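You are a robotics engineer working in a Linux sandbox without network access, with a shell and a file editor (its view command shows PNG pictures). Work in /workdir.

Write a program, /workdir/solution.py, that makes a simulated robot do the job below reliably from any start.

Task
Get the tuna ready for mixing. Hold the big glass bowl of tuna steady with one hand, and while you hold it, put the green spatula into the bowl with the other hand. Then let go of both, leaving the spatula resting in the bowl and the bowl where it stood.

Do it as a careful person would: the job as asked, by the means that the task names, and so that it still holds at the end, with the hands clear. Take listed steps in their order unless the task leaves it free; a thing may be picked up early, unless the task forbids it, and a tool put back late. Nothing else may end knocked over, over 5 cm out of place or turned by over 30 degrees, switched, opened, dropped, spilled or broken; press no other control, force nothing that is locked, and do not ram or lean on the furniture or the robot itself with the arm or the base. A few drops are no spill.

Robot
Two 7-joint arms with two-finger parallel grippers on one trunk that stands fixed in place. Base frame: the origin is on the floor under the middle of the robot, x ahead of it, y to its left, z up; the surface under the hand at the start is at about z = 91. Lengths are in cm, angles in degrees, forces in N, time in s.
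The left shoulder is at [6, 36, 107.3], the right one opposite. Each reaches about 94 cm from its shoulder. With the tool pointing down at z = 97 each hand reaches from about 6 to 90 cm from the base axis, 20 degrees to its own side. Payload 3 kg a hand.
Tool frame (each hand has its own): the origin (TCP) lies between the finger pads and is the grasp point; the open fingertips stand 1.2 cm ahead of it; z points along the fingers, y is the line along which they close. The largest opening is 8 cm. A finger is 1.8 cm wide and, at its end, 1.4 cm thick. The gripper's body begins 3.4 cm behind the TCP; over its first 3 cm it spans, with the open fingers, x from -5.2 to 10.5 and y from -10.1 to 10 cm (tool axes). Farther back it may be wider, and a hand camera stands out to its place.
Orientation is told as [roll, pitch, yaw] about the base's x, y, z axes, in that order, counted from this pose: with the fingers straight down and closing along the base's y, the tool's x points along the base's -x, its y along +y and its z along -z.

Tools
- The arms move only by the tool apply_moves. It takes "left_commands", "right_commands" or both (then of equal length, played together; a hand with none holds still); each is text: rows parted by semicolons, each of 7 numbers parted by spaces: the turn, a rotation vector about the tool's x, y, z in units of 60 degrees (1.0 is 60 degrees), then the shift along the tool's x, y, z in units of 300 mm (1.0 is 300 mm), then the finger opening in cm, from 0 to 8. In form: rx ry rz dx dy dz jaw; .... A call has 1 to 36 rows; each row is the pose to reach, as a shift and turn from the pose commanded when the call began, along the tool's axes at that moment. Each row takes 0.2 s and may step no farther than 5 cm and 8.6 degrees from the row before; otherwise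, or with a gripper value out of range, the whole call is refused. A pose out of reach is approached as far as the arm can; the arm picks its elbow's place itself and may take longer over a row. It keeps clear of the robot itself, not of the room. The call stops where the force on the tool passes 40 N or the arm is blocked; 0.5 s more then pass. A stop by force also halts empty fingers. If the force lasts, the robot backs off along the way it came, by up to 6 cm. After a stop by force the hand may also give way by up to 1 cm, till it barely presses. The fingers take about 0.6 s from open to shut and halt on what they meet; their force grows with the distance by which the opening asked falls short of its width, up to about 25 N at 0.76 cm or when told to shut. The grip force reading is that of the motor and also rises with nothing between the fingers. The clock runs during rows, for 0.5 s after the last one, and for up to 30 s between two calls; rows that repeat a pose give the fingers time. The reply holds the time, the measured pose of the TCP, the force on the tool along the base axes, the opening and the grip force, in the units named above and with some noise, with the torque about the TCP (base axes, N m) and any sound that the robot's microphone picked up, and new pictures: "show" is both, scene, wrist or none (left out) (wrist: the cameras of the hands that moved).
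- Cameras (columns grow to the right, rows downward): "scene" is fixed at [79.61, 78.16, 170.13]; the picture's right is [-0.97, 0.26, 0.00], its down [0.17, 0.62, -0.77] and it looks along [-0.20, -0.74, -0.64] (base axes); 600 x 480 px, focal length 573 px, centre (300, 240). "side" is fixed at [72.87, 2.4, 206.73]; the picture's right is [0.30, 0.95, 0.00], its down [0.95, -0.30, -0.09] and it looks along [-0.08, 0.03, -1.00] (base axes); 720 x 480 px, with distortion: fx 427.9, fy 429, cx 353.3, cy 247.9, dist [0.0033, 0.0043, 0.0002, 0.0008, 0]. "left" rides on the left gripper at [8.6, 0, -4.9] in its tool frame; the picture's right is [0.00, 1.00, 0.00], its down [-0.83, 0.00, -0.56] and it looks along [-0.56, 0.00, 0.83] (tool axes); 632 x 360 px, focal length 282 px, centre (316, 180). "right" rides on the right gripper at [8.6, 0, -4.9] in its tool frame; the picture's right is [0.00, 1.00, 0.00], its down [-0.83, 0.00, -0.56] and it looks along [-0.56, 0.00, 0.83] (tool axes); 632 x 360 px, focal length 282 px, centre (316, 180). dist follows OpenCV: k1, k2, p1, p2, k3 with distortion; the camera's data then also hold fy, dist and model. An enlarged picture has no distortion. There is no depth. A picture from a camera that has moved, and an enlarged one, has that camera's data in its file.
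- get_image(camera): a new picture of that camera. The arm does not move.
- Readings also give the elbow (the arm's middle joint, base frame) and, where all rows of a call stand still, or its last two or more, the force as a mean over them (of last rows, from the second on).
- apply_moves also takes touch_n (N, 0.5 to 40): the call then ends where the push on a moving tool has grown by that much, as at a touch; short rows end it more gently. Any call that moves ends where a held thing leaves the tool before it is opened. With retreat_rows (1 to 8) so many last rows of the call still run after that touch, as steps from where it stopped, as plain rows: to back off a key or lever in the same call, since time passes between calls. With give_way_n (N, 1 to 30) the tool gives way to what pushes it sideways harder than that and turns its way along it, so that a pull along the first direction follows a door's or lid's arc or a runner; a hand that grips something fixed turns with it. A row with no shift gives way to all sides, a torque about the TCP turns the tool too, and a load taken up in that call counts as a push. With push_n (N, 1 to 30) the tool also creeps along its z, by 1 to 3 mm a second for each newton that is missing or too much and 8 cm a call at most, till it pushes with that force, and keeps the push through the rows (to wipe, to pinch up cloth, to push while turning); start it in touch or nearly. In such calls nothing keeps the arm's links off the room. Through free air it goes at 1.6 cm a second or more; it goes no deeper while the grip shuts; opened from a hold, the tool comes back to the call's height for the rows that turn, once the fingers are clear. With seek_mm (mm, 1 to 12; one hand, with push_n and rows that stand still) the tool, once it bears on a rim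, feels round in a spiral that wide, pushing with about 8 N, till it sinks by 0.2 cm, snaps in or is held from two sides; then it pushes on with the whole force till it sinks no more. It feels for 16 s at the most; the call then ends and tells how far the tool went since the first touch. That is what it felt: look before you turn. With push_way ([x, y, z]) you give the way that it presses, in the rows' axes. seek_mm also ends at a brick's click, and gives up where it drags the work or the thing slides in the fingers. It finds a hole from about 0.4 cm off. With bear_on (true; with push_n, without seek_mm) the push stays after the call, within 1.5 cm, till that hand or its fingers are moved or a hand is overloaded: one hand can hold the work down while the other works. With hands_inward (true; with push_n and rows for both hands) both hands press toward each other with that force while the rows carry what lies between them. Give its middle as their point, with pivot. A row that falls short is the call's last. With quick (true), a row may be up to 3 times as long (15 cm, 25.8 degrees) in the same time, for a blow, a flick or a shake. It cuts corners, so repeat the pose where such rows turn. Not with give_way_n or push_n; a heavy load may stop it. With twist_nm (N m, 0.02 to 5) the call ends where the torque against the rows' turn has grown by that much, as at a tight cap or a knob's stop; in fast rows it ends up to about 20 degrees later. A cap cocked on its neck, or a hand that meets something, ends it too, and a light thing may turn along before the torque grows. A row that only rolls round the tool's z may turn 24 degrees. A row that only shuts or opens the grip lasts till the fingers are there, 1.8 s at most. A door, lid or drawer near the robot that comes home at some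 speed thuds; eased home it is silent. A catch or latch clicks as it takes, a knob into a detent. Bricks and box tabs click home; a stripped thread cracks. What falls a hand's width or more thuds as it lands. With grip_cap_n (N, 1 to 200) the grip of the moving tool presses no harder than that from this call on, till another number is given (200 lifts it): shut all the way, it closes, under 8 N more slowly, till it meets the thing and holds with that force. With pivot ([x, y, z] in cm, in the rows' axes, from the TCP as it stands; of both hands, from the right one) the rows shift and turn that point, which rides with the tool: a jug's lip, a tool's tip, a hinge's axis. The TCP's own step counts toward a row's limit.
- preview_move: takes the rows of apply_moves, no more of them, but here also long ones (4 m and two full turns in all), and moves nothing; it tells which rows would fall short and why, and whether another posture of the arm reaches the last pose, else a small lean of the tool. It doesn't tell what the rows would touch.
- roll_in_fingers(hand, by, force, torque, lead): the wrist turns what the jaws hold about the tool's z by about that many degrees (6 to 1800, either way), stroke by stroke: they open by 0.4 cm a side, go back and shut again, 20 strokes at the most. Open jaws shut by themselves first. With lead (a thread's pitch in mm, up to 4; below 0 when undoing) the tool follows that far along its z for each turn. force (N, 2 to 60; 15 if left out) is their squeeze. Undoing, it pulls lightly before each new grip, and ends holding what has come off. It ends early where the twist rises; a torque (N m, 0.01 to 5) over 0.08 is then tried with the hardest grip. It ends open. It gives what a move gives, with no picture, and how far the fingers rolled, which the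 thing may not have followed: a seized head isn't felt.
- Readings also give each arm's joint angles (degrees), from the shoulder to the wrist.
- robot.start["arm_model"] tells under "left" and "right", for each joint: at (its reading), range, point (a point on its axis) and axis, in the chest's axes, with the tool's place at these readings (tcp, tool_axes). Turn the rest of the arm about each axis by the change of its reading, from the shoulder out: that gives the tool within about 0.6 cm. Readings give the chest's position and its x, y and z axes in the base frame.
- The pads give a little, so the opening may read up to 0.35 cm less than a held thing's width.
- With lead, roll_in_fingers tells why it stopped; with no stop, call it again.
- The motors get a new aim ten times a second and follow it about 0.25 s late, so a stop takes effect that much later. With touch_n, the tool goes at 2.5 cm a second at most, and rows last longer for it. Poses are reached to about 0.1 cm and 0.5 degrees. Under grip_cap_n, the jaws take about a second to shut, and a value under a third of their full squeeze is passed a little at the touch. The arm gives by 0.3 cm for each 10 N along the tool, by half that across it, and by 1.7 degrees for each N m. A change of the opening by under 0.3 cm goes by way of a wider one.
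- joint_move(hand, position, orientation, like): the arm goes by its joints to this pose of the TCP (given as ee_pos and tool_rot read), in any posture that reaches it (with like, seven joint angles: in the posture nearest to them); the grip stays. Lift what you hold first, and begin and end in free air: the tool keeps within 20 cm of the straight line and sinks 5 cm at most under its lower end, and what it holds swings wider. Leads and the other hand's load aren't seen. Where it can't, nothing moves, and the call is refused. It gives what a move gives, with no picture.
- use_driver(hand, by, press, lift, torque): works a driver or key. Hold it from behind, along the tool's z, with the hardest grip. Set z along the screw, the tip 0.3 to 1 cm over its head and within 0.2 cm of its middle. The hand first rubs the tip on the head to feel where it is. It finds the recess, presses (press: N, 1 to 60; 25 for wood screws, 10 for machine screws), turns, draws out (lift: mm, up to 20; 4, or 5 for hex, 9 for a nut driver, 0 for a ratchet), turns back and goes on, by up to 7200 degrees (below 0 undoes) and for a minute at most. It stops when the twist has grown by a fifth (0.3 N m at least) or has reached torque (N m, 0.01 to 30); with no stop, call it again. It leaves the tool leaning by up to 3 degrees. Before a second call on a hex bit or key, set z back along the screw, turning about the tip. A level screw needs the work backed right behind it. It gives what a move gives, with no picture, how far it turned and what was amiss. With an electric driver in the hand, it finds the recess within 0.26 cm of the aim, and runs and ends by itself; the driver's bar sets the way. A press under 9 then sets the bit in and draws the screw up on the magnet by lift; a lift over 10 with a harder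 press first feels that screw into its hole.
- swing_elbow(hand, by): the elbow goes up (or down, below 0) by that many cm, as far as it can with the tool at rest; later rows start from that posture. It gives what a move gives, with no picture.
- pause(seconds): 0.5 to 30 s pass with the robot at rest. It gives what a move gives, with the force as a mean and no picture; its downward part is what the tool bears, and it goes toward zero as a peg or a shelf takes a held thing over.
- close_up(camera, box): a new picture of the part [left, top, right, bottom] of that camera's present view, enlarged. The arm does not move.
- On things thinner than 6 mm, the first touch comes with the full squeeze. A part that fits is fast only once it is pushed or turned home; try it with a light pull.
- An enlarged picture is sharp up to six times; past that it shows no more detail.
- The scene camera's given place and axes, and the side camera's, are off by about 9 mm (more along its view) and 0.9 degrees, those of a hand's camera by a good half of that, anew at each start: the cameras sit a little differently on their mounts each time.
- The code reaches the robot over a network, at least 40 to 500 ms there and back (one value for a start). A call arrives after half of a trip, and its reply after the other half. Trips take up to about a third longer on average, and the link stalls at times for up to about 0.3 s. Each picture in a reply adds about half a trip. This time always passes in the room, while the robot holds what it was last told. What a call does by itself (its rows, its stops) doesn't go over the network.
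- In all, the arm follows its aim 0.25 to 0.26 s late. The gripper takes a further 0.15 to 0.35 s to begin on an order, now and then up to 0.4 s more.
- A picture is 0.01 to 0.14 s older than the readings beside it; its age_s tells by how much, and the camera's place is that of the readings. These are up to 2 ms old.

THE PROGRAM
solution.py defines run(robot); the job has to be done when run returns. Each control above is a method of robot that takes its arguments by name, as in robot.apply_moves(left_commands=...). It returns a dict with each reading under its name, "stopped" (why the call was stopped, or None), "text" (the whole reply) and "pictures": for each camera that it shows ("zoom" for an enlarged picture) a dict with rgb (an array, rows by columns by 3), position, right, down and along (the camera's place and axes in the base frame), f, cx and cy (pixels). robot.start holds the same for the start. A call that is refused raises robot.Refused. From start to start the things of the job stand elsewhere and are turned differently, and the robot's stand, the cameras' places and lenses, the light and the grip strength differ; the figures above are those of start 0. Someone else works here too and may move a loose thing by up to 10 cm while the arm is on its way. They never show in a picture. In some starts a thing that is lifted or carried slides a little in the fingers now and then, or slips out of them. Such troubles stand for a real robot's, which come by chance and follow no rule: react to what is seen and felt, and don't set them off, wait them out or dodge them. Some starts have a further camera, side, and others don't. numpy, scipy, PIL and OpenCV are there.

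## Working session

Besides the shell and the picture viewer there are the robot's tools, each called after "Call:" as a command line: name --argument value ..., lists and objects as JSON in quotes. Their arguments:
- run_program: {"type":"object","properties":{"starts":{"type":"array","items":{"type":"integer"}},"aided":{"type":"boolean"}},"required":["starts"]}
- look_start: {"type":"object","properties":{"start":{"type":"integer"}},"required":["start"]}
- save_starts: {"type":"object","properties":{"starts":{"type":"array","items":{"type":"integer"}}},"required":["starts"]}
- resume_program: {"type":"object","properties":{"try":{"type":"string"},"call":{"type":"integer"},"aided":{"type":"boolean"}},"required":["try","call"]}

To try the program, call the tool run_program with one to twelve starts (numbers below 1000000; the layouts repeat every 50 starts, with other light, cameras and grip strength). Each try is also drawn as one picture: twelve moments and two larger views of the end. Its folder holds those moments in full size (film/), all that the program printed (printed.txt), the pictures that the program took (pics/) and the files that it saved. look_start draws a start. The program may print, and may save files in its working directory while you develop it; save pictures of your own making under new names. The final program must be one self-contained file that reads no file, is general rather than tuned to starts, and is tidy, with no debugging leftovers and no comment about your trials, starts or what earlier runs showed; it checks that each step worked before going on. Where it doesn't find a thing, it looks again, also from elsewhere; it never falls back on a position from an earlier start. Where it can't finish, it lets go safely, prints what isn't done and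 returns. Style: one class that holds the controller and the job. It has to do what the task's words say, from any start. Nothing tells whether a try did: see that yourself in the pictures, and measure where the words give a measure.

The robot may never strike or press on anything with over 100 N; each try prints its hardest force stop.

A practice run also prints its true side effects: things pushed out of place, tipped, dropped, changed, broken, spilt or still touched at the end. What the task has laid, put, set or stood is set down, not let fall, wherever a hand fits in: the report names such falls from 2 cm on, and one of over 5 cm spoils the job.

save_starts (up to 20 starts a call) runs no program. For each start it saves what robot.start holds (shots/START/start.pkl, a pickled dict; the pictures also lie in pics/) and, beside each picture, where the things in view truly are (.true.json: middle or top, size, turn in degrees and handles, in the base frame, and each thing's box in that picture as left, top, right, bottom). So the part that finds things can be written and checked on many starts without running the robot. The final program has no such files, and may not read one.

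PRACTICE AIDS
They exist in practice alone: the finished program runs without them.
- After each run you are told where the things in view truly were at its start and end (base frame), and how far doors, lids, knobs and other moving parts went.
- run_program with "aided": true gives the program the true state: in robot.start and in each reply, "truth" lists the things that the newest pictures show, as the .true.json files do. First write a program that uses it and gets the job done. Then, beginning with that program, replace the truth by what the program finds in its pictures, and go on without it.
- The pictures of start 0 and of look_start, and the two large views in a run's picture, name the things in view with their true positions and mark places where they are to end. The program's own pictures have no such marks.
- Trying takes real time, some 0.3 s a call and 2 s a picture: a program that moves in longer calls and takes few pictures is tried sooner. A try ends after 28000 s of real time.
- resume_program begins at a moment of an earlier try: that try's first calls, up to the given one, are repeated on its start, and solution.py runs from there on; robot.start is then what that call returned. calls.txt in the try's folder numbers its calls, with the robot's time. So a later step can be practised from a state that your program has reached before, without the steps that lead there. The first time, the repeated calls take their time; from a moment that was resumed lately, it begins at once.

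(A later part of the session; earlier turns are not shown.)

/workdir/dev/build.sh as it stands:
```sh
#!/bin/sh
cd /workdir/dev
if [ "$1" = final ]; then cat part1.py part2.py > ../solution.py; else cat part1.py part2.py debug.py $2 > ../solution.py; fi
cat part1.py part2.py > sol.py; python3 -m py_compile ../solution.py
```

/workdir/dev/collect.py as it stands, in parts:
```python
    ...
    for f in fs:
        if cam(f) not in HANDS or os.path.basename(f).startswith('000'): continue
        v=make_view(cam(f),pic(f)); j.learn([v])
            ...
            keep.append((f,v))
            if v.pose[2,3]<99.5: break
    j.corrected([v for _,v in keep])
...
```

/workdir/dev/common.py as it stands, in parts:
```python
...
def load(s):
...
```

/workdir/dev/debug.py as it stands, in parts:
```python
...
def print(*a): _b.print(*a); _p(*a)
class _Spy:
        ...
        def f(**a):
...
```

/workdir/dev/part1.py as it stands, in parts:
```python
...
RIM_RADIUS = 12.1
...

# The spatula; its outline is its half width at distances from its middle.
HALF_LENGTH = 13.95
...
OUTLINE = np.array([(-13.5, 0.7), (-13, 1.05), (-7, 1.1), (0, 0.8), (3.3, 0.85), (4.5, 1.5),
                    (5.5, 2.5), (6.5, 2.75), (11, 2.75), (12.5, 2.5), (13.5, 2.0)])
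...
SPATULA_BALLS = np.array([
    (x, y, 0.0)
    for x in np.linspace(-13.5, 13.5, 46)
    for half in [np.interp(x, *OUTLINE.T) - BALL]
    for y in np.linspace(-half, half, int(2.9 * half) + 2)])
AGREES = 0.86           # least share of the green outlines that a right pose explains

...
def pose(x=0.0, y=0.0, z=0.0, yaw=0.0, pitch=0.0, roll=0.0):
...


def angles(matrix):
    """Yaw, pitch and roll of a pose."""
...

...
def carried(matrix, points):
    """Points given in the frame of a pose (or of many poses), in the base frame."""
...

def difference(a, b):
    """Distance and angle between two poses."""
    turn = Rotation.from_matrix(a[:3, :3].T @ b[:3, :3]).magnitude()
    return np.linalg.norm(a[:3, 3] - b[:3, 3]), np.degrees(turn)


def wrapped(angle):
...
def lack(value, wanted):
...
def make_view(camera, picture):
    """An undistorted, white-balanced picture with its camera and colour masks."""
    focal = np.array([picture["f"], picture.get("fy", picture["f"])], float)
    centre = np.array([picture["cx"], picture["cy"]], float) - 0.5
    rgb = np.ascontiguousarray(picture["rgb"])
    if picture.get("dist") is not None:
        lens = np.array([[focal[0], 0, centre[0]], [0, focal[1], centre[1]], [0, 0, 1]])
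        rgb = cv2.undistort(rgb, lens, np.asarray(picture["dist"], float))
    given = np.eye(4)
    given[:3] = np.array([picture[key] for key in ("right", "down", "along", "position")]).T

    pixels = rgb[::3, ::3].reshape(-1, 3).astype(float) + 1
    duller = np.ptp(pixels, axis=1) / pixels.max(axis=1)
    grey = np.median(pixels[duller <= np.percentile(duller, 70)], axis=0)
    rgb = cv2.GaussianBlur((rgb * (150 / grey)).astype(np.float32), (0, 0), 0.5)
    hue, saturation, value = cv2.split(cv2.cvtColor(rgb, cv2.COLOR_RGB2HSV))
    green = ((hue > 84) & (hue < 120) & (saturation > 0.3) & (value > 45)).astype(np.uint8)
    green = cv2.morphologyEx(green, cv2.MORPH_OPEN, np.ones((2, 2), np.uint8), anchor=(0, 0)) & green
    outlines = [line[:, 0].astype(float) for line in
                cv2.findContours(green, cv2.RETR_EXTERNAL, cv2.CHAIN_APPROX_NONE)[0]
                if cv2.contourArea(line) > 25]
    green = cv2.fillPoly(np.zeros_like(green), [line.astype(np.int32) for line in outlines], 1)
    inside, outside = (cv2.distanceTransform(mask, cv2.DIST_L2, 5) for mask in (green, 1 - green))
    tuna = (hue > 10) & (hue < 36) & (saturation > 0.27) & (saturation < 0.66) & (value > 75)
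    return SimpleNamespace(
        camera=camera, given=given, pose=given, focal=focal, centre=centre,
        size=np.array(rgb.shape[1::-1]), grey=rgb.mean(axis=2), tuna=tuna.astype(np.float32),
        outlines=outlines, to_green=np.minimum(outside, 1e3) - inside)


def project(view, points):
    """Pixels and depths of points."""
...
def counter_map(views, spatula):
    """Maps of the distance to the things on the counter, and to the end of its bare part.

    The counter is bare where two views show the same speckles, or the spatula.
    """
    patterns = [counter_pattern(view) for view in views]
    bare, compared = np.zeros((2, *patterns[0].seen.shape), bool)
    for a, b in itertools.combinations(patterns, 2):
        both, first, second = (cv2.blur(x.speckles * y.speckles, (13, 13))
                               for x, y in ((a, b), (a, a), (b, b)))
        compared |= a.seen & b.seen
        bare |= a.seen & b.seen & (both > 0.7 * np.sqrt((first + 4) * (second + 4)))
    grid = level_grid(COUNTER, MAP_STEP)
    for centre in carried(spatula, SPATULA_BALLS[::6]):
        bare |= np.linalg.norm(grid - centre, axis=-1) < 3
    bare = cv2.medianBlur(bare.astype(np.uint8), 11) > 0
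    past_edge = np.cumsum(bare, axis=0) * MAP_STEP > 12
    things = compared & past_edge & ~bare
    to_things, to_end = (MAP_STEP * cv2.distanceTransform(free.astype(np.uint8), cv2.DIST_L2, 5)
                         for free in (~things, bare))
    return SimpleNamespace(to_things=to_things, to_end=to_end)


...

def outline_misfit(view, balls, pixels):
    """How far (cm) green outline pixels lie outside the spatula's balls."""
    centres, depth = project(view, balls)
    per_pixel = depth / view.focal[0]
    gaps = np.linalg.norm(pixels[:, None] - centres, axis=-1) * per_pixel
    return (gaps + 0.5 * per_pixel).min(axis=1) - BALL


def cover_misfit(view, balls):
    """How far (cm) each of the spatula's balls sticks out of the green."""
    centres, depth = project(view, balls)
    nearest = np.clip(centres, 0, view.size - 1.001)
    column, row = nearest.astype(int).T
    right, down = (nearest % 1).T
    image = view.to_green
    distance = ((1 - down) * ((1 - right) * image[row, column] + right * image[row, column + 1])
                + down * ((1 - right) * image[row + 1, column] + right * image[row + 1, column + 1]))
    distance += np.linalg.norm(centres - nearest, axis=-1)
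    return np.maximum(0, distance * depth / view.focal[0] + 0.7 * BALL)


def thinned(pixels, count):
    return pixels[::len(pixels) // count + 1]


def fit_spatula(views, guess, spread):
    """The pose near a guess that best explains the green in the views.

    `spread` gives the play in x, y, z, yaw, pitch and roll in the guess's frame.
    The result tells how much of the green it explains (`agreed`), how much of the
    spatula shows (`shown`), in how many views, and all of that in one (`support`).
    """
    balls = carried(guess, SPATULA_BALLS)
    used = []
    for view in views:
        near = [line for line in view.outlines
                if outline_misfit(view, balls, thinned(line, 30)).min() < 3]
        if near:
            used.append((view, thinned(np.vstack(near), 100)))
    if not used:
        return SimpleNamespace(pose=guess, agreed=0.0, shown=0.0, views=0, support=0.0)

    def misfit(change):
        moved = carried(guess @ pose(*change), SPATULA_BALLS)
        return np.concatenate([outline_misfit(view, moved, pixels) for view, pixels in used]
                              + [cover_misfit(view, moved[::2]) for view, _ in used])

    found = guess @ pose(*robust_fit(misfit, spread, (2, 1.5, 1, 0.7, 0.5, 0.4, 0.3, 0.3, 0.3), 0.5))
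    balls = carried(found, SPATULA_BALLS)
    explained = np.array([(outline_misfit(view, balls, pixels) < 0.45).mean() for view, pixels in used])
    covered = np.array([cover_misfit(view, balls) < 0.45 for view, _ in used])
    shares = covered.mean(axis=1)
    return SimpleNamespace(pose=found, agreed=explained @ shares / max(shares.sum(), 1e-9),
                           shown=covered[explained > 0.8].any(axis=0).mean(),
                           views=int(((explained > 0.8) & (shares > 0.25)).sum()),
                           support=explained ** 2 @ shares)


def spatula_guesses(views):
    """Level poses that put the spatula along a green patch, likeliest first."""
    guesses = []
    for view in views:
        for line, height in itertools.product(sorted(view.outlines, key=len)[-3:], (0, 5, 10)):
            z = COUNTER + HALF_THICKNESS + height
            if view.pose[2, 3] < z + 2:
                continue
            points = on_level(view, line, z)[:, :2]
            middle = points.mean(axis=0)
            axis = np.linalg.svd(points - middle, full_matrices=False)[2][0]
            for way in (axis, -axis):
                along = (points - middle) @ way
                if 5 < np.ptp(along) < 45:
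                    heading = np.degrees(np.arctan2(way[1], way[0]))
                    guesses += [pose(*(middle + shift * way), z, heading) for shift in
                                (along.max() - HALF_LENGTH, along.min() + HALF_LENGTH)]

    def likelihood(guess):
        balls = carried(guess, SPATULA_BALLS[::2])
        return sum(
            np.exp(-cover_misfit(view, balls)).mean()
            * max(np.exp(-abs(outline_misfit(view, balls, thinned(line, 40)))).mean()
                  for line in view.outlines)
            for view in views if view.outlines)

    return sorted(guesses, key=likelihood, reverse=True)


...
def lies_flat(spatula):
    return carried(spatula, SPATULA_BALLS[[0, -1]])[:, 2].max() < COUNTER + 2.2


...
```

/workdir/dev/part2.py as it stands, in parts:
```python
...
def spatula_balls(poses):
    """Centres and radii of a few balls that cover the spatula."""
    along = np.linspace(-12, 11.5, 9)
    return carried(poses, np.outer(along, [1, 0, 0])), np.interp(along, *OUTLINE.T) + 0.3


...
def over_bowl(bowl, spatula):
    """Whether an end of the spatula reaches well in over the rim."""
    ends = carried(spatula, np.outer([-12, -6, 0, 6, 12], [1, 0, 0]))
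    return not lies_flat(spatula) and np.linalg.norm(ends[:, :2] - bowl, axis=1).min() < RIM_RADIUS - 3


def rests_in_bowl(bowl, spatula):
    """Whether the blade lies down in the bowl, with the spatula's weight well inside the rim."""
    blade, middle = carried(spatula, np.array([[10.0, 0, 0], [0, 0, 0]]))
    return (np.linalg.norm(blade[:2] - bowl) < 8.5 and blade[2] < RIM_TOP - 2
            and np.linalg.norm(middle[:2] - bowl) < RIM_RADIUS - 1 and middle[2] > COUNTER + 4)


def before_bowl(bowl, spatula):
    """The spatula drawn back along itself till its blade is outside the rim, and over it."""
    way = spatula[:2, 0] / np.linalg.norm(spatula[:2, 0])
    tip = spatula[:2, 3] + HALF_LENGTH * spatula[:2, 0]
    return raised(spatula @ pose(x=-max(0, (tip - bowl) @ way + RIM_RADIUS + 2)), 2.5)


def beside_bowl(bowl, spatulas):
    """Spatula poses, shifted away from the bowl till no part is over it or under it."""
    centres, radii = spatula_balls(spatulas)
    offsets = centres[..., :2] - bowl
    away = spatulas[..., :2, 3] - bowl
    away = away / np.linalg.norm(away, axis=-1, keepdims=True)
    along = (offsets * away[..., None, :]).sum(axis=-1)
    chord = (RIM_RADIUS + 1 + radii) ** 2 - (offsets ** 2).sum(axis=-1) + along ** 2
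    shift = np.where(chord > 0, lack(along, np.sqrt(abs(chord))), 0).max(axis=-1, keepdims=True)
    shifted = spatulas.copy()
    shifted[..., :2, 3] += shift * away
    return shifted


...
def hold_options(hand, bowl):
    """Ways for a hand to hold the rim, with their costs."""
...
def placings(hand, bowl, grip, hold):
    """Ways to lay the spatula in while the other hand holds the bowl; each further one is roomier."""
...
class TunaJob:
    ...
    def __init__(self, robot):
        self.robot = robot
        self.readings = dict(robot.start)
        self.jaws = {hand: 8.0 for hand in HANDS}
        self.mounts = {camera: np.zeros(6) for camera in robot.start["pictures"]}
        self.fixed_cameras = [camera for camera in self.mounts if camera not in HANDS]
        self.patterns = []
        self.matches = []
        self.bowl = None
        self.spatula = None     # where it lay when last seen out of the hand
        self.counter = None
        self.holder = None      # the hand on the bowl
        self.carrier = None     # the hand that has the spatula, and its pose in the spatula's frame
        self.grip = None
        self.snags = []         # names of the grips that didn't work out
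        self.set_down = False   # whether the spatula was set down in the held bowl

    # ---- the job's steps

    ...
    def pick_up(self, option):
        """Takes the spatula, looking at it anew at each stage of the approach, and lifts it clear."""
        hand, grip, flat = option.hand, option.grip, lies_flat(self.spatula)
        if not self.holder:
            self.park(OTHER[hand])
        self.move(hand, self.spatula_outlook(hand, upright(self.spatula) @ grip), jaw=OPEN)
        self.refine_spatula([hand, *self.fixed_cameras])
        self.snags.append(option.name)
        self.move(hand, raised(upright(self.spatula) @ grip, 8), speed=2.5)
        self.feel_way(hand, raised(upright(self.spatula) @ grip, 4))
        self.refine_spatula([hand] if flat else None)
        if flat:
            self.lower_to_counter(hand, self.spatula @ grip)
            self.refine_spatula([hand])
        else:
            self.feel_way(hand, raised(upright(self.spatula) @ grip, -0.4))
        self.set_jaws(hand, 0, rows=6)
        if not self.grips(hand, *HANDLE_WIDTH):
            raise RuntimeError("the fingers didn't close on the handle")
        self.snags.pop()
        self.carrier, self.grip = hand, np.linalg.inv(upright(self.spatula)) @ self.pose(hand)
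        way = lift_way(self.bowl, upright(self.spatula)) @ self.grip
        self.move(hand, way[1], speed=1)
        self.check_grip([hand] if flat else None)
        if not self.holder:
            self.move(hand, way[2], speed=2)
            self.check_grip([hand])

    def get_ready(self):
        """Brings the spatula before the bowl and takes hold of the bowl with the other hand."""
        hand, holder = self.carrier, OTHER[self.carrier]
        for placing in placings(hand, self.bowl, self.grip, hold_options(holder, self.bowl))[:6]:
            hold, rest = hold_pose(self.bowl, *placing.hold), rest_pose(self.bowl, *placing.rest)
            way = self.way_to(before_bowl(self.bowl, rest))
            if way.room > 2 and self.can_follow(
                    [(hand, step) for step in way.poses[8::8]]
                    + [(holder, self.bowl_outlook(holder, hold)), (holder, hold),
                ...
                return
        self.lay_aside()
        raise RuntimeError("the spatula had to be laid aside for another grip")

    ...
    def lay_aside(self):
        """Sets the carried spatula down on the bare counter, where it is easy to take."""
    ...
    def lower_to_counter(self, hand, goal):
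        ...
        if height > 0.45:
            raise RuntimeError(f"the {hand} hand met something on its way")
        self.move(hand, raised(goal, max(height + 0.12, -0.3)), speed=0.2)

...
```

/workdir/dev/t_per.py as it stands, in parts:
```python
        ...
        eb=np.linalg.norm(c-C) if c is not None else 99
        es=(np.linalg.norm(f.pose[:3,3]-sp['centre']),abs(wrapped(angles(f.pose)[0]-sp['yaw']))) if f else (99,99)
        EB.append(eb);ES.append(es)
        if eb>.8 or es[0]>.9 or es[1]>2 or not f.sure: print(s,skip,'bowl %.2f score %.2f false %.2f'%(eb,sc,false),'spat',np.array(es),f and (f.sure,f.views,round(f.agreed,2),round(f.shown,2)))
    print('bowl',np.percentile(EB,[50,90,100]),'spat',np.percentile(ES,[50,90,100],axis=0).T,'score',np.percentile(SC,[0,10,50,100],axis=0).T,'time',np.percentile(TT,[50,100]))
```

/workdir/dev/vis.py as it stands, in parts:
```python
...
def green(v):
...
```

View /workdir/view/a.png

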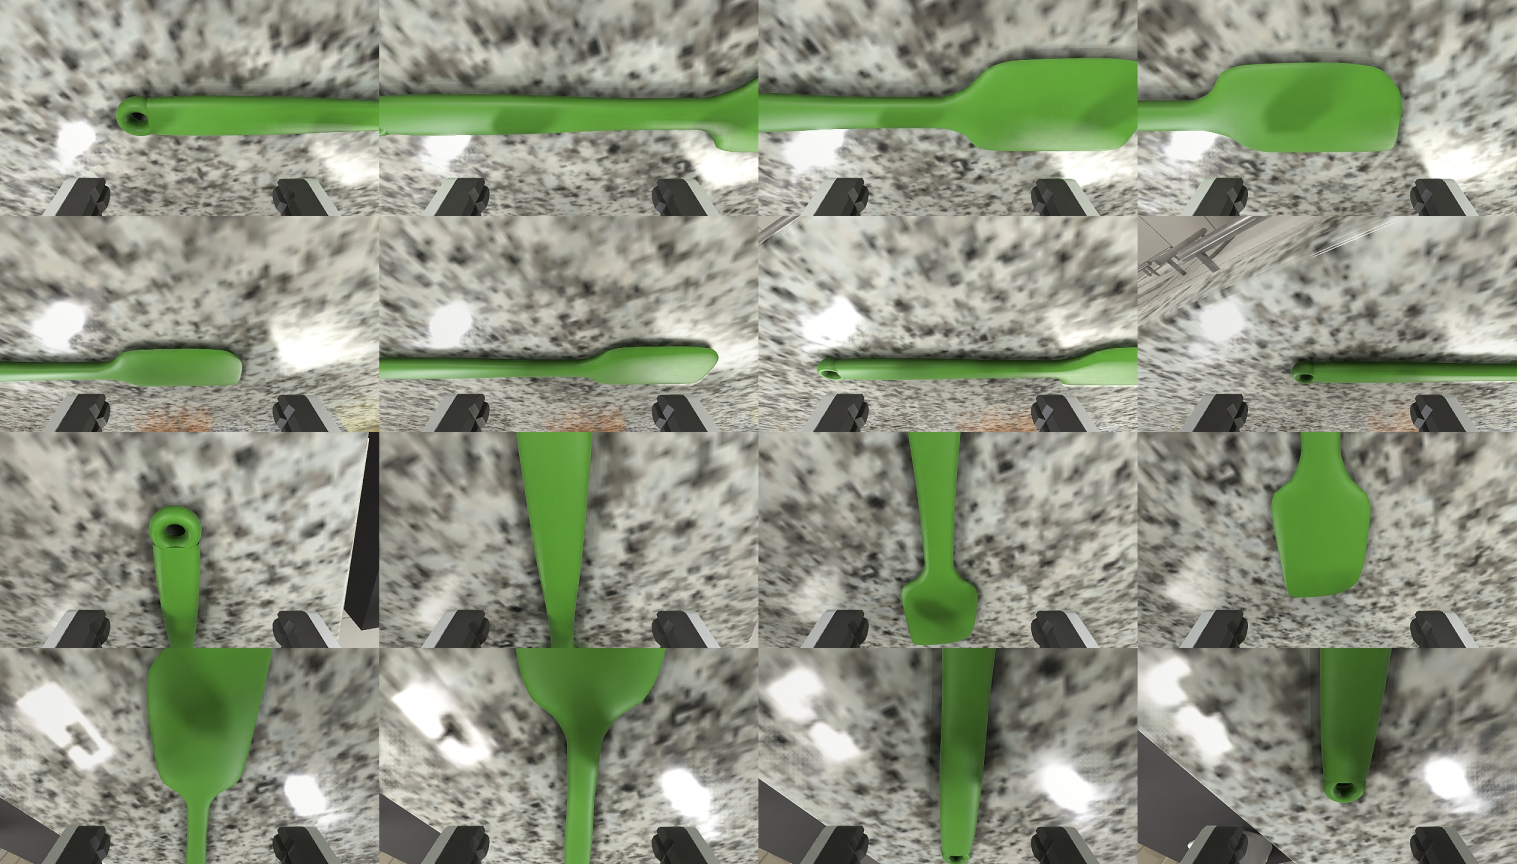

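```bash
cd /workdir/dev && sed -i 's/if v.pose\[2,3\]<99.5: break/if v.pose[2,3]<99.5 and not run.startswith("009"): break/; s/if cam(f) not in HANDS or/if (run,os.path.basename(f)[:3])==("008_start1","020") or cam(f) not in HANDS or/' collect.py && python3 collect.py | cut -c1-100 && cat > fit_shape.py <<'E'
from common import *
from part1 import *
import pickle
from scipy.optimize import least_squares
np.set_printoptions(precision=2,suppress=True,linewidth=200)
D=pickle.load(open('shape_data.pkl','rb'))
X=np.array([-13.5,-13.2,-12.7,-11.5,-9,-6,-3,0,2,3.3,4.2,5.2,6,7.5,11,12.5,13.3,13.7])
W0=np.interp(X,*OUTLINE.T); RX=np.array([-13.5,-11.5,-7,0,4,9,13.7]); 
def segs(X,W,R,H):
    fr=np.array([-1,-.5,0,.5,1])
    P=np.stack([np.broadcast_to(X[:,None],(len(X),5)),(W-R)[:,None]*fr,np.broadcast_to(H[:,None],(len(X),5)),np.broadcast_to(R[:,None],(len(X),5))],-1)
    A=np.vstack([P[:-1].reshape(-1,4),P[[0,-1],0]]); B=np.vstack([P[1:].reshape(-1,4),P[[0,-1],-1]])
    return A,B
def misfit(cam,S,rays,A,B,f):
    M=np.linalg.inv(cam)@S
    a=carried(M,A[:,:3]); d=carried(M,B[:,:3])-a
    ra=rays@a.T; rd=rays@d.T
    t=np.clip((ra*rd-(a*d).sum(1))/np.maximum((d*d).sum(1)-rd**2,1e-6),0,1)
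    al=ra+t*rd
    dist=np.sqrt(np.maximum((a*a).sum(1)+2*t*(a*d).sum(1)+t*t*(d*d).sum(1)-al**2,1e-9))
    return (dist+0.5*al*rays[:,2:]/f-(A[:,3]+t*(B[:,3]-A[:,3]))).min(1)
obs=[]
for k,(run,S,V) in enumerate(D):
    for v in V:
        px=max(v.outlines,key=len); px=px[((px>1)&(px<v.size-2)).all(1)]; px=thinned(px,70)
        r=np.insert((px-v.centre)/v.focal,2,1,axis=1); r/=np.linalg.norm(r,axis=1,keepdims=True)
        obs.append((k,v,r))
n=len(X); m=len(RX)
def unpack(p):
    W=W0+p[:n]; R=np.interp(X,RX,0.45+p[n:n+m]); H=np.interp(X,[-14,-7,0,7,14],p[n+m:n+m+5]); Xs=X.copy(); Xs[:3]+=p[n+m+5]; Xs[-3:]+=p[n+m+6]
    return Xs,W,R,H,p[n+m+7:].reshape(-1,9)
def res(p,raw=False):
    Xs,W,R,H,Q=unpack(p); A,B=segs(Xs,W,R,H)
    SS=[D[k][1]@pose(q[0],q[1],0,q[2]) for k,q in enumerate(Q)]; CC=[pose(*q[3:]) for q in Q]
    e=[misfit(v.pose@CC[k],SS[k],r,A,B,v.focal[0]) for k,v,r in obs]
    if raw: return e
    return np.r_[np.concatenate(e)/0.06,p[:n]/.5,p[n:n+m]/.1,p[n+m:n+m+5]/.1,p[n+m+5:n+m+7]/.3,(Q/np.array([.2,.2,.5,.05,.05,.05,.15,.15,.15])).ravel()]
p=np.zeros(n+m+7+9*len(D))
r=least_squares(res,p,loss='soft_l1',max_nfev=15)
Xs,W,R,H,Q=unpack(r.x)
print(np.c_[Xs,W,R,H]); print(Q); print(np.array([np.median(abs(e)) for e in res(r.x,True)]))
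E
time python3 fit_shape.py
```

```text
002_start0 []
003_start0 [('049_left.png', np.float64(26.7)), ('050_left.png', np.float64(6.8))]
004_start0 []
007_start0 [('020_left.png', np.float64(26.7)), ('024_left.png', np.float64(8.3))]
007_start1 [('021_left.png', np.float64(26.4)), ('025_left.png', np.float64(8.2))]
007_start2 [('022_right.png', np.float64(26.7)), ('026_right.png', np.float64(8.8)), ('031_right.png
007_start3 [('020_left.png', np.float64(25.9)), ('024_left.png', np.float64(9.3)), ('040_left.png', 
008_start1 [('005_left.png', np.float64(26.5)), ('011_left.png', np.float64(14.7)), ('016_left.png',
008_start11 [('005_right.png', np.float64(26.7)), ('011_right.png', np.float64(11.4)), ('016_right.p
008_start3 [('005_left.png', np.float64(25.9)), ('010_left.png', np.float64(8.3))]
008_start7 [('005_right.png', np.float64(26.4)), ('011_right.png', np.float64(11.1)), ('016_right.pn
009_start5 [('005_right.png', np.float64(24.7)), ('012_right.png', np.float64(7.5)), ('014_right.png
009_start9 [('005_right.png', np.float64(26.2)), ('012_right.png', np.float64(9.0)), ('014_right.png
[[-13.81   0.39   0.17   0.  ]
 [-13.51   0.89   0.17  -0.01]
 [-13.01   1.08   0.17  -0.02]
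 [-11.5    1.08   0.17  -0.04]
 [ -9.     1.15   0.12  -0.09]
 [ -6.     1.11   0.08  -0.15]
 [ -3.     0.97   0.09  -0.18]
 [  0.     0.85   0.09  -0.22]
 [  2.     0.9    0.08  -0.22]
 [  3.3    0.91   0.08  -0.22]
 [  4.2    1.22   0.08  -0.22]
 [  5.2    2.29   0.1   -0.22]
 [  6.     2.64   0.11  -0.22]
 [  7.5    2.76   0.14  -0.22]
 [ 11.     2.75   0.15  -0.28]
 [ 12.77   2.66   0.15  -0.3 ]
 [ 13.57   1.19   0.14  -0.31]
 [ 13.97   3.91   0.14  -0.32]]
[[-0.09  0.08 -0.68 -0.   -0.11  0.13  0.02  0.05  0.29]
 [ 0.06 -0.03 -0.61  0.   -0.   -0.   -0.02  0.03  0.06]
 [-0.01 -0.12  0.18  0.01  0.03 -0.03  0.06  0.07  0.05]
 [-0.15 -0.06 -0.18  0.    0.09 -0.03  0.08  0.08  0.23]
 [-0.06 -0.   -0.47 -0.    0.04 -0.   -0.02  0.03  0.25]
 [ 0.03 -0.01  0.31 -0.    0.    0.03 -0.06 -0.02 -0.09]
 [-0.16  0.09  0.55  0.01  0.01 -0.06  0.04  0.04 -0.1 ]
 [-0.1   0.04 -0.26 -0.    0.02 -0.    0.06  0.16  0.14]
 [ 0.01 -0.04  0.27 -0.    0.    0.01  0.06  0.05 -0.34]
 [-0.11  0.02 -0.31  0.02 -0.05  0.21 -0.05 -0.03  0.2 ]
 [-0.04 -0.1   0.19  0.01 -0.01  0.23  0.17  0.1   0.4 ]]
[0.03 0.03 0.02 0.02 0.03 0.02 0.02 0.03 0.03 0.02 0.03 0.03 0.02 0.03 0.02 0.03 0.02 0.03 0.03 0.02 0.02 0.02 0.02 0.01 0.03 0.03 0.02 0.02 0.01 0.03 0.05 0.04 0.03 0.03 0.06 0.07 0.08 0.05 0.02
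 0.01 0.02 0.03 0.03 0.03 0.03 0.02 0.03 0.02 0.03 0.03 0.03 0.06 0.08 0.05 0.04 0.04 0.02 0.04 0.03 0.03 0.03 0.04 0.01]
real	0m14.071s
user	0m16.516s
sys	0m0.076s
```

```bash
cd /workdir/dev && python3 - <<'E'
s=open('fit_shape.py').read()
s=s.replace("X=np.array([-13.5,-13.2,-12.7,-11.5,-9,-6,-3,0,2,3.3,4.2,5.2,6,7.5,11,12.5,13.3,13.7])","X=np.array([-13.8,-13.5,-13,-9,-6,0,3.3,4.2,5.2,6.5,11.5,13.2,13.8])")
s=s.replace("fr=np.array([-1,-.5,0,.5,1])","fr=np.linspace(-1,1,7); RR=0.15+(R[:,None]-0.15)*(1-abs(fr))")
s=s.replace("(len(X),5)),(W-R)[:,None]*fr,np.broadcast_to(H[:,None],(len(X),5)),np.broadcast_to(R[:,None],(len(X),5))]","(len(X),7)),(W-.15)[:,None]*fr,np.broadcast_to(H[:,None],(len(X),7)),RR]")
s=s.replace("RX=np.array([-13.5,-11.5,-7,0,4,9,13.7])","RX=np.array([-13.8,-13,-7,0,4,9,13.8])").replace("0.45+p[n:n+m]","np.array([.15,.5,.5,.45,.4,.3,.15])+p[n:n+m]").replace("p[n:n+m]/.1","p[n:n+m]/.03")
open('fit_shape.py','w').write(s)
E
python3 fit_shape.py
```

```text
[[-14.12   0.38   0.09   0.05]
 [-13.82   0.88   0.08   0.04]
 [-13.32   1.07   0.06   0.03]
 [ -9.     1.14   0.05  -0.03]
 [ -6.     1.08   0.03  -0.08]
 [  0.     0.81  -0.06  -0.17]
 [  3.3    0.89   0.02  -0.17]
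 [  4.2    1.33   0.05  -0.17]
 [  5.2    2.45   0.1   -0.17]
 [  6.5    2.74   0.16  -0.18]
 [ 11.32   2.78   0.21  -0.22]
 [ 13.02   2.66   0.16  -0.23]
 [ 13.62   2.08   0.14  -0.24]]
[[ 0.07  0.07 -0.7  -0.   -0.23  0.06  0.01  0.04 -0.02]
 [ 0.32 -0.   -0.53 -0.   -0.01  0.    0.01  0.09 -0.07]
 [ 0.23 -0.08  0.35  0.    0.   -0.06  0.08  0.12 -0.15]
 [ 0.08 -0.04 -0.15  0.    0.07 -0.08  0.03  0.13  0.08]
 [ 0.2  -0.01 -0.52  0.    0.03 -0.11  0.01  0.    0.11]
 [ 0.17 -0.    0.37 -0.    0.01  0.05  0.01  0.02  0.02]
 [ 0.13  0.09  0.55  0.01  0.03 -0.04  0.06  0.07 -0.14]
 [ 0.16  0.04 -0.21 -0.    0.02 -0.04  0.04  0.17  0.08]
 [ 0.34 -0.04  0.23 -0.    0.03 -0.02  0.04  0.03 -0.08]
 [ 0.21  0.04 -0.24  0.01 -0.04  0.19 -0.08  0.05  0.13]
 [ 0.25 -0.09  0.21  0.02 -0.02  0.22  0.08  0.12  0.2 ]]
[0.04 0.02 0.04 0.02 0.04 0.02 0.04 0.03 0.03 0.04 0.02 0.04 0.03 0.03 0.03 0.04 0.03 0.03 0.02 0.02 0.01 0.03 0.02 0.01 0.04 0.03 0.03 0.02 0.02 0.03 0.06 0.04 0.03 0.03 0.05 0.06 0.05 0.06 0.02
 0.01 0.02 0.03 0.03 0.02 0.02 0.02 0.04 0.03 0.04 0.03 0.03 0.06 0.06 0.04 0.03 0.03 0.02 0.03 0.03 0.03 0.03 0.03 0.02]
```

```bash
cd /workdir/dev && python3 - <<'E'
p=open('part1.py').read()
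old=p[p.index("# The spatula; its outline"):p.index("AGREES =")]
p=p.replace(old,'''# The spatula, as a plate; its outline is its half width at distances from its middle.
HALF_LENGTH = 13.95
HALF_THICKNESS = 0.55
OUTLINE = np.array([(-13.85, 0.25), (-13.55, 0.72), (-13.0, 0.93), (-8.8, 0.98), (-5.8, 0.92), (0.2, 0.66),
                    (3.5, 0.72), (4.4, 1.16), (5.4, 2.27), (6.7, 2.55), (13.1, 2.52), (13.75, 1.9)])
EDGE_RADIUS = 0.15
CORNERS = np.array([(x, side * half, 0) for side in (1, -1) for x, half in OUTLINE[::side]])
INNER_POINTS = np.array([
    (x, y, 0.0)
    for x in np.linspace(-13.5, 13.5, 46)
    for half in [np.interp(x, *OUTLINE.T) - 0.3]
    for y in np.linspace(-half, half, int(2.9 * half) + 2)])
''')
old=p[p.index("def outline_misfit"):p.index("def thinned")]
p=p.replace(old,'''def outline_misfit(view, spatula, pixels):
    """How far (cm) the rays through green outline pixels pass outside the spatula's edge."""
    camera = np.linalg.inv(spatula) @ view.pose
    eye = camera[:3, 3]
    rays = np.insert((pixels - view.centre) / view.focal, 2, 1.0, axis=1) @ camera[:3, :3].T
    rays /= np.linalg.norm(rays, axis=1, keepdims=True)
    starts, edges = CORNERS - eye, np.roll(CORNERS, -1, axis=0) - CORNERS
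    ahead = rays @ edges.T
    shares = ((ahead * (rays @ starts.T) - (starts * edges).sum(axis=1))
              / ((edges ** 2).sum(axis=1) - ahead ** 2 + 1e-9))
    nearest = starts + np.clip(shares, 0, 1)[..., None] * edges
    depths = (nearest * rays[:, None]).sum(axis=-1)
    gaps = np.linalg.norm(nearest - depths[..., None] * rays[:, None], axis=-1)
    hits = eye - rays * (eye[2] / (rays[:, 2:] + 1e-12))
    inside = abs(hits[:, 1]) < np.interp(hits[:, 0], *OUTLINE.T, 0, 0)
    half_pixel = 0.5 * depths[np.arange(len(rays)), gaps.argmin(axis=1)] / view.focal[0]
    return np.where(inside, -1, 1) * gaps.min(axis=1) + half_pixel - EDGE_RADIUS


def cover_misfit(view, spatula):
    """How far (cm) each of the spatula's inner points lies from the green."""
    centres, depth = project(view, carried(spatula, INNER_POINTS))
    nearest = np.clip(centres, 0, view.size - 1.001)
    column, row = nearest.astype(int).T
    right, down = (nearest % 1).T
    image = view.to_green
    distance = ((1 - down) * ((1 - right) * image[row, column] + right * image[row, column + 1])
                + down * ((1 - right) * image[row + 1, column] + right * image[row + 1, column + 1]))
    distance += np.linalg.norm(centres - nearest, axis=-1)
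    return np.maximum(0, distance * depth / view.focal[0] + 0.2)


''')
p=p.replace('''    balls = carried(guess, SPATULA_BALLS)
    used = []''','''    used = []''').replace("outline_misfit(view, balls, thinned(line, 30))","outline_misfit(view, guess, thinned(line, 30))")
p=p.replace("moved = carried(guess @ pose(*change), SPATULA_BALLS)","moved = guess @ pose(*change)").replace("cover_misfit(view, moved[::2])","cover_misfit(view, moved)[::2]")
p=p.replace('''    balls = carried(found, SPATULA_BALLS)
''','').replace("outline_misfit(view, balls, pixels) < 0.45","outline_misfit(view, found, pixels) < 0.45").replace("cover_misfit(view, balls) < 0.45","cover_misfit(view, found) < 0.4")
p=p.replace('''        balls = carried(guess, SPATULA_BALLS[::2])
''','').replace("cover_misfit(view, balls)","cover_misfit(view, guess)").replace("outline_misfit(view, balls,","outline_misfit(view, guess,")
p=p.replace("carried(spatula, SPATULA_BALLS[[0, -1]])","along(spatula, -13.5, 13.5)").replace("carried(spatula, SPATULA_BALLS[::6])","carried(spatula, INNER_POINTS[::6])")
p=p.replace('''def difference(a, b):''','''def along(matrix, *distances):
    """Points on a pose's x axis."""
    return carried(matrix, np.outer(distances, [1, 0, 0]))


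def difference(a, b):''')
p=p.replace('''                along = (points - middle) @ way
                if 5 < np.ptp(along) < 45:''','''                extent = (points - middle) @ way
                if 5 < np.ptp(extent) < 45:''').replace("(along.max() - HALF_LENGTH, along.min() + HALF_LENGTH)","(extent.max() - HALF_LENGTH, extent.min() + HALF_LENGTH)")
# outlines without the picture's border
p=p.replace('''    inside, outside = (cv2.distanceTransform''','''    size = np.array(rgb.shape[1::-1])
    outlines = [line[((line > 1) & (line < size - 2)).all(axis=1)] for line in outlines]
    inside, outside = (cv2.distanceTransform''')
p=p.replace('''        size=np.array(rgb.shape[1::-1]), grey=rgb.mean(axis=2), tuna=tuna.astype(np.float32),
        outlines=outlines, to_green=''','''        size=size, grey=rgb.mean(axis=2), tuna=tuna.astype(np.float32),
        outlines=[line for line in outlines if len(line) > 8], to_green=''')
open('part1.py','w').write(p)
q=open('part2.py').read()
q=q.replace('''    along = np.linspace(-12, 11.5, 9)
    return carried(poses, np.outer(along, [1, 0, 0])), np.interp(along, *OUTLINE.T) + 0.3''','''    places = np.linspace(-12.5, 11.5, 9)
    return along(poses, *places), np.interp(places, *OUTLINE.T) + 0.5''')
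q=q.replace("carried(spatula, np.outer([-12, -6, 0, 6, 12], [1, 0, 0]))","along(spatula, -12, -6, 0, 6, 12)").replace("carried(spatula, np.array([[10.0, 0, 0], [0, 0, 0]]))","along(spatula, 10, 0)").replace("carried(spatula, SPATULA_BALLS[[0, -1]])","along(spatula, -13.5, 13.5)")
q=q.replace('''    along = (offsets * away[..., None, :]).sum(axis=-1)
    chord = (RIM_RADIUS + 1 + radii) ** 2 - (offsets ** 2).sum(axis=-1) + along ** 2
    shift = np.where(chord > 0, lack(along, np.sqrt(abs(chord))), 0)''','''    ahead = (offsets * away[..., None, :]).sum(axis=-1)
    chord = (RIM_RADIUS + 1 + radii) ** 2 - (offsets ** 2).sum(axis=-1) + ahead ** 2
    shift = np.where(chord > 0, lack(ahead, np.sqrt(abs(chord))), 0)''')
open('part2.py','w').write(q)
E
grep -n "SPATULA_BALLS\|BALL\b" part1.py part2.py; ./build.sh dev
cat > fit_shape2.py <<'E'
from common import *
import part1
from part1 import *
import pickle
from scipy.optimize import least_squares
np.set_printoptions(precision=2,suppress=True,linewidth=200)
D=pickle.load(open('shape_data.pkl','rb'))
O0=OUTLINE.copy(); n=len(O0)
obs=[(k,v,thinned((lambda px: px[((px>1)&(px<v.size-2)).all(1)])(max(v.outlines,key=len)),80)) for k,(run,S,V) in enumerate(D) for v in V]
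def res(p,raw=False):
    O=O0+np.c_[p[:n],p[n:2*n]]; part1.OUTLINE=O; part1.CORNERS=np.array([(x, side * half, 0) for side in (1, -1) for x, half in O[::side]])
    Q=p[2*n:].reshape(-1,9); e=[]
    for k,v,px in obs:
        q=Q[k]; w=SimpleNamespace(pose=v.pose@pose(*q[3:]),centre=v.centre,focal=v.focal)
        e.append(outline_misfit(w,D[k][1]@pose(q[0],q[1],0,q[2]),px))
    if raw: return e,O,Q
    return np.r_[np.concatenate(e)/0.06,p[:n]/.08,p[n:2*n]/.2,(Q/np.array([.1,.1,.5,.03,.03,.03,.1,.1,.1])).ravel()]
r=least_squares(res,np.zeros(2*n+9*len(D)),loss='soft_l1',max_nfev=10)
e,O,Q=res(r.x,True); print(O.round(2).tolist()); print(Q.mean(0)); print(np.array([np.median(abs(x)) for x in e]))
E
python3 fit_shape2.py
```

```text
[[-13.78, 0.25], [-13.55, 0.68], [-13.11, 0.92], [-8.87, 0.99], [-5.8, 0.92], [0.03, 0.65], [3.58, 0.71], [4.62, 1.21], [5.55, 2.29], [6.77, 2.55], [13.21, 2.52], [13.33, 1.83]]
[ 0.03 -0.01 -0.09  0.    0.05  0.03  0.08  0.08 -0.26]
[0.05 0.04 0.04 0.02 0.05 0.02 0.05 0.02 0.03 0.04 0.03 0.05 0.03 0.04 0.02 0.04 0.03 0.05 0.03 0.02 0.01 0.03 0.02 0.02 0.04 0.07 0.03 0.02 0.01 0.02 0.05 0.09 0.04 0.03 0.11 0.11 0.11 0.11 0.02
 0.01 0.02 0.04 0.04 0.02 0.02 0.02 0.05 0.07 0.06 0.04 0.03 0.11 0.1  0.08 0.15 0.04 0.02 0.04 0.03 0.05 0.03 0.03 0.02]
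```

```bash
cd /workdir/dev && python3 - <<'E'
p=open('part1.py').read()
old=p[p.index("OUTLINE = "):p.index("EDGE_RADIUS =")]
p=p.replace(old,'''OUTLINE = np.array([(-13.8, 0.25), (-13.55, 0.68), (-13.1, 0.92), (-8.9, 0.99), (-5.8, 0.92), (0, 0.65),
                    (3.6, 0.71), (4.6, 1.2), (5.55, 2.29), (6.8, 2.55), (13.1, 2.52), (13.5, 1.85)])
''').replace("np.linspace(-13.5, 13.5, 46)","np.linspace(-13.5, 13.2, 46)")
open('part1.py','w').write(p)
q=open('part2.py').read()
q=q.replace("RIM_RADIUS + 2)), 2.5)","RIM_RADIUS + 2)), 7)").replace("is outside the rim, and over it.","is outside the rim, and well above it.")
q=q.replace("max(height + 0.12, -0.3)","max(height + 0.04, -0.3)")
q=q.replace('''        self.grip = None
        self.snags = []         # names of the grips that didn't work out
''','''        self.grip = None
        self.grip_name = None
        self.grip_uses = 0      # how often the present grip was taken to the bowl
        self.snags = []         # names of the grips that didn't work out
''')
q=q.replace('''        self.snags.pop()
''','''        self.grip_name, self.grip_uses = self.snags.pop(), 0
''')
q=q.replace('''        for placing in placings(hand, self.bowl, self.grip, hold_options(holder, self.bowl))[:6]:
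''','''        self.grip_uses += 1
        options = placings(hand, self.bowl, self.grip, hold_options(holder, self.bowl))
        for placing in options[:6] if self.grip_uses <= 3 else []:
''').replace('''        self.lay_aside()
        raise RuntimeError("the spatula had''','''        self.snags.append(self.grip_name)
        self.lay_aside()
        raise RuntimeError("the spatula had''')
open('part2.py','w').write(q)
s=open('t_per.py').read()
s=s.replace("es=(np.linalg.norm(f.pose[:3,3]-sp['centre']),abs(wrapped(angles(f.pose)[0]-sp['yaw']))) if f else (99,99)","es=(np.linalg.norm(f[:3,3]-sp['centre']),abs(wrapped(angles(f)[0]-sp['yaw']))) if f is not None else (99,99)").replace(" or not f.sure","").replace(",f and (f.sure,f.views,round(f.agreed,2),round(f.shown,2))","")
open('t_per.py','w').write(s)
E
./build.sh dev; python3 t_per.py
```

```text
65 () bowl 0.77 score 4.30 false 0.45 spat [1.08 0.07]
106 () bowl 0.81 score 5.73 false 0.53 spat [0.82 0.07]
bowl [0.3  0.54 0.81] spat [[0.31 0.57 1.08]
 [0.37 0.91 1.12]] score [[3.07 3.4  4.5  5.93]
 [0.33 0.38 0.45 0.61]] time [0.68 1.06]
1 ('side',) bowl 0.59 score 2.97 false 0.38 spat [99 99]
2 ('side',) bowl 0.28 score 4.50 false 0.39 spat [99 99]
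6 ('side',) bowl 0.43 score 3.43 false 0.49 spat [99 99]
10 ('side',) bowl 0.18 score 3.65 false 0.47 spat [99 99]
51 ('side',) bowl 0.45 score 2.16 false 0.59 spat [99 99]
52 ('side',) bowl 0.11 score 3.50 false 0.35 spat [99 99]
56 ('side',) bowl 0.36 score 4.51 false 0.53 spat [99 99]
59 ('side',) bowl 0.44 score 4.20 false 0.48 spat [99 99]
60 ('side',) bowl 0.18 score 3.35 false 0.53 spat [99 99]
61 ('side',) bowl 0.20 score 3.77 false 0.60 spat [99 99]
65 ('side',) bowl 0.71 score 3.32 false 0.48 spat [1.19 0.05]
101 ('side',) bowl 0.18 score 2.72 false 0.46 spat [99 99]
102 ('side',) bowl 0.06 score 4.03 false 0.46 spat [99 99]
106 ('side',) bowl 0.92 score 4.81 false 0.56 spat [0.79 0.31]
109 ('side',) bowl 0.42 score 4.27 false 0.45 spat [99 99]
110 ('side',) bowl 0.06 score 3.84 false 0.60 spat [99 99]
bowl [0.31 0.67 0.92] spat [[ 0.43 99.   99.  ]
 [ 0.49 99.   99.  ]] score [[1.96 2.79 3.61 5.16]
 [0.34 0.39 0.46 0.65]] time [0.55 6.21]
```

Call:
run_program --starts '[11,57,8,19]' --aided true

```text
start 11: the program ran to its end; ended at 107 s after 72 calls; force stops 0; side effects: none; picture: runs/010_start11/film.png
truly, at the start (base frame, cm): glass mixing bowl middle [82.7, 2.2, 96.3], turned 25.0 degrees; green spatula middle [37.9, 24.1, 91.5], turned -58.0 degrees; mayonnaise spoon middle [70.0, 42.0, 91.9], turned -82.0 degrees; tub of fresh mayonnaise middle [82.0, 35.0, 95.1], turned -90.0 degrees
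truly, at the end (base frame, cm): glass mixing bowl middle [82.7, 2.2, 96.3], turned 26.0 degrees; green spatula middle [76.7, 0.0, 99.8], turned 21.0 degrees; grind nut of the pepper mill middle [62.6, -50.6, 94.1], turned to 135.0 degrees (shut 0.0, open 270.0); head of the pepper mill middle [63.6, -47.4, 94.1], turned to 0.0 degrees (shut 0.0, open 360.0)
truly, parts that move: top base unit drawer slides from 0 (shut) to 475 (open) mm: 0 at the start, 0 to 0 on the way, 0 at the end; base unit drawer slides from 0 (shut) to 475 (open) mm: 0 at the start, 0 to 0 on the way, 0 at the end; head of the pepper mill turns from 0 (shut) to 360 (open) degrees: 0 at the start, 0 to 0 on the way, 0 at the end; grind nut of the pepper mill turns from 0 (shut) to 270 (open) degrees: 135 at the start, 135 to 135 on the way, 135 at the end
Looking again: the right arm didn't get where it was sent (None)
Looking again: the right arm didn't get where it was sent (None)
Looking again: the right arm didn't get where it was sent (None)
Looking again: the right arm didn't get where it was sent (None)
Looking again: the right arm didn't get where it was sent (None)
Looking again: the right arm didn't get where it was sent (None)
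Looking again: the right arm didn't get where it was sent (None)
Looking again: the right arm didn't get where it was sent (None)
Looking again: the right arm didn't get where it was sent (None)
Looking again: the right arm didn't get where it was sent (None)
While letting go: the right arm didn't get where it was sent (None)
Not done: the spatula was set down, but it wasn't seen to rest in the bowl.

start 57: the program ran to its end; ended at 91 s after 65 calls; force stops 0; side effects: none; picture: runs/010_start57/film.png
truly, at the start (base frame, cm): glass mixing bowl middle [84.8, -7.7, 96.3], turned 94.0 degrees; green spatula middle [55.9, -11.8, 91.5], turned -157.0 degrees; pepper mill middle [72.8, -43.8, 94.1], turned -17.0 degrees; head of the pepper mill middle [68.6, -57.4, 94.1], turned to 0.0 degrees (shut 0.0, open 360.0)
truly, at the end (base frame, cm): glass mixing bowl middle [84.8, -7.7, 96.3], turned 94.0 degrees; green spatula middle [78.5, -9.7, 99.9], turned 20.0 degrees
truly, parts that move: head of the pepper mill turns from 0 (shut) to 360 (open) degrees: 0 at the start, 0 to 0 on the way, 0 at the end; grind nut of the pepper mill turns from 0 (shut) to 270 (open) degrees: 135 at the start, 135 to 135 on the way, 135 at the end
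Done: the spatula rests in the bowl and both hands are clear.

start 8: the program ran to its end; ended at 90 s after 65 calls; force stops 0; side effects: none; picture: runs/010_start8/film.png
truly, at the start (base frame, cm): glass mixing bowl middle [81.6, 3.7, 96.3], turned -103.0 degrees; green spatula middle [58.8, 38.9, 91.5], turned 126.0 degrees
truly, at the end (base frame, cm): glass mixing bowl middle [81.6, 3.7, 96.3], turned -103.0 degrees; green spatula middle [74.7, 6.2, 99.9], turned -19.0 degrees
truly, parts that move: top base unit drawer slides from 0 (shut) to 475 (open) mm: 0 at the start, 0 to 0 on the way, 0 at the end; second base unit drawer slides from 0 (shut) to 475 (open) mm: 0 at the start, 0 to 0 on the way, 0 at the end; base unit drawer slides from 0 (shut) to 475 (open) mm: 0 at the start, 0 to 0 on the way, 0 at the end; head of the pepper mill turns from 0 (shut) to 360 (open) degrees: 0 at the start, 0 to 0 on the way, 0 at the end; grind nut of the pepper mill turns from 0 (shut) to 270 (open) degrees: 135 at the start, 135 to 135 on the way, 135 at the end
Done: the spatula rests in the bowl and both hands are clear.

start 19: the program ran to its end; ended at 96 s after 63 calls; force stops 0; side effects: none; picture: runs/010_start19/film.png
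truly, at the start (base frame, cm): glass mixing bowl middle [90.7, -0.9, 96.3], turned -66.0 degrees; green spatula middle [53.0, 36.5, 91.5], turned 97.0 degrees; mayonnaise spoon middle [75.0, 37.0, 91.9], turned -82.0 degrees; pepper mill middle [72.8, -38.8, 94.1], turned -17.0 degrees; tub of fresh mayonnaise middle [87.0, 30.0, 95.1], turned -90.0 degrees
truly, at the end (base frame, cm): glass mixing bowl middle [90.6, -0.8, 96.3], turned -66.0 degrees; green spatula middle [84.4, -4.4, 99.8], turned 31.0 degrees; grind nut of the pepper mill middle [67.6, -55.6, 94.1], turned to 135.0 degrees (shut 0.0, open 270.0)
truly, parts that move: head of the pepper mill turns from 0 (shut) to 360 (open) degrees: 0 at the start, 0 to 0 on the way, 0 at the end; grind nut of the pepper mill turns from 0 (shut) to 270 (open) degrees: 135 at the start, 135 to 135 on the way, 135 at the end
Done: the spatula rests in the bowl and both hands are clear.
```

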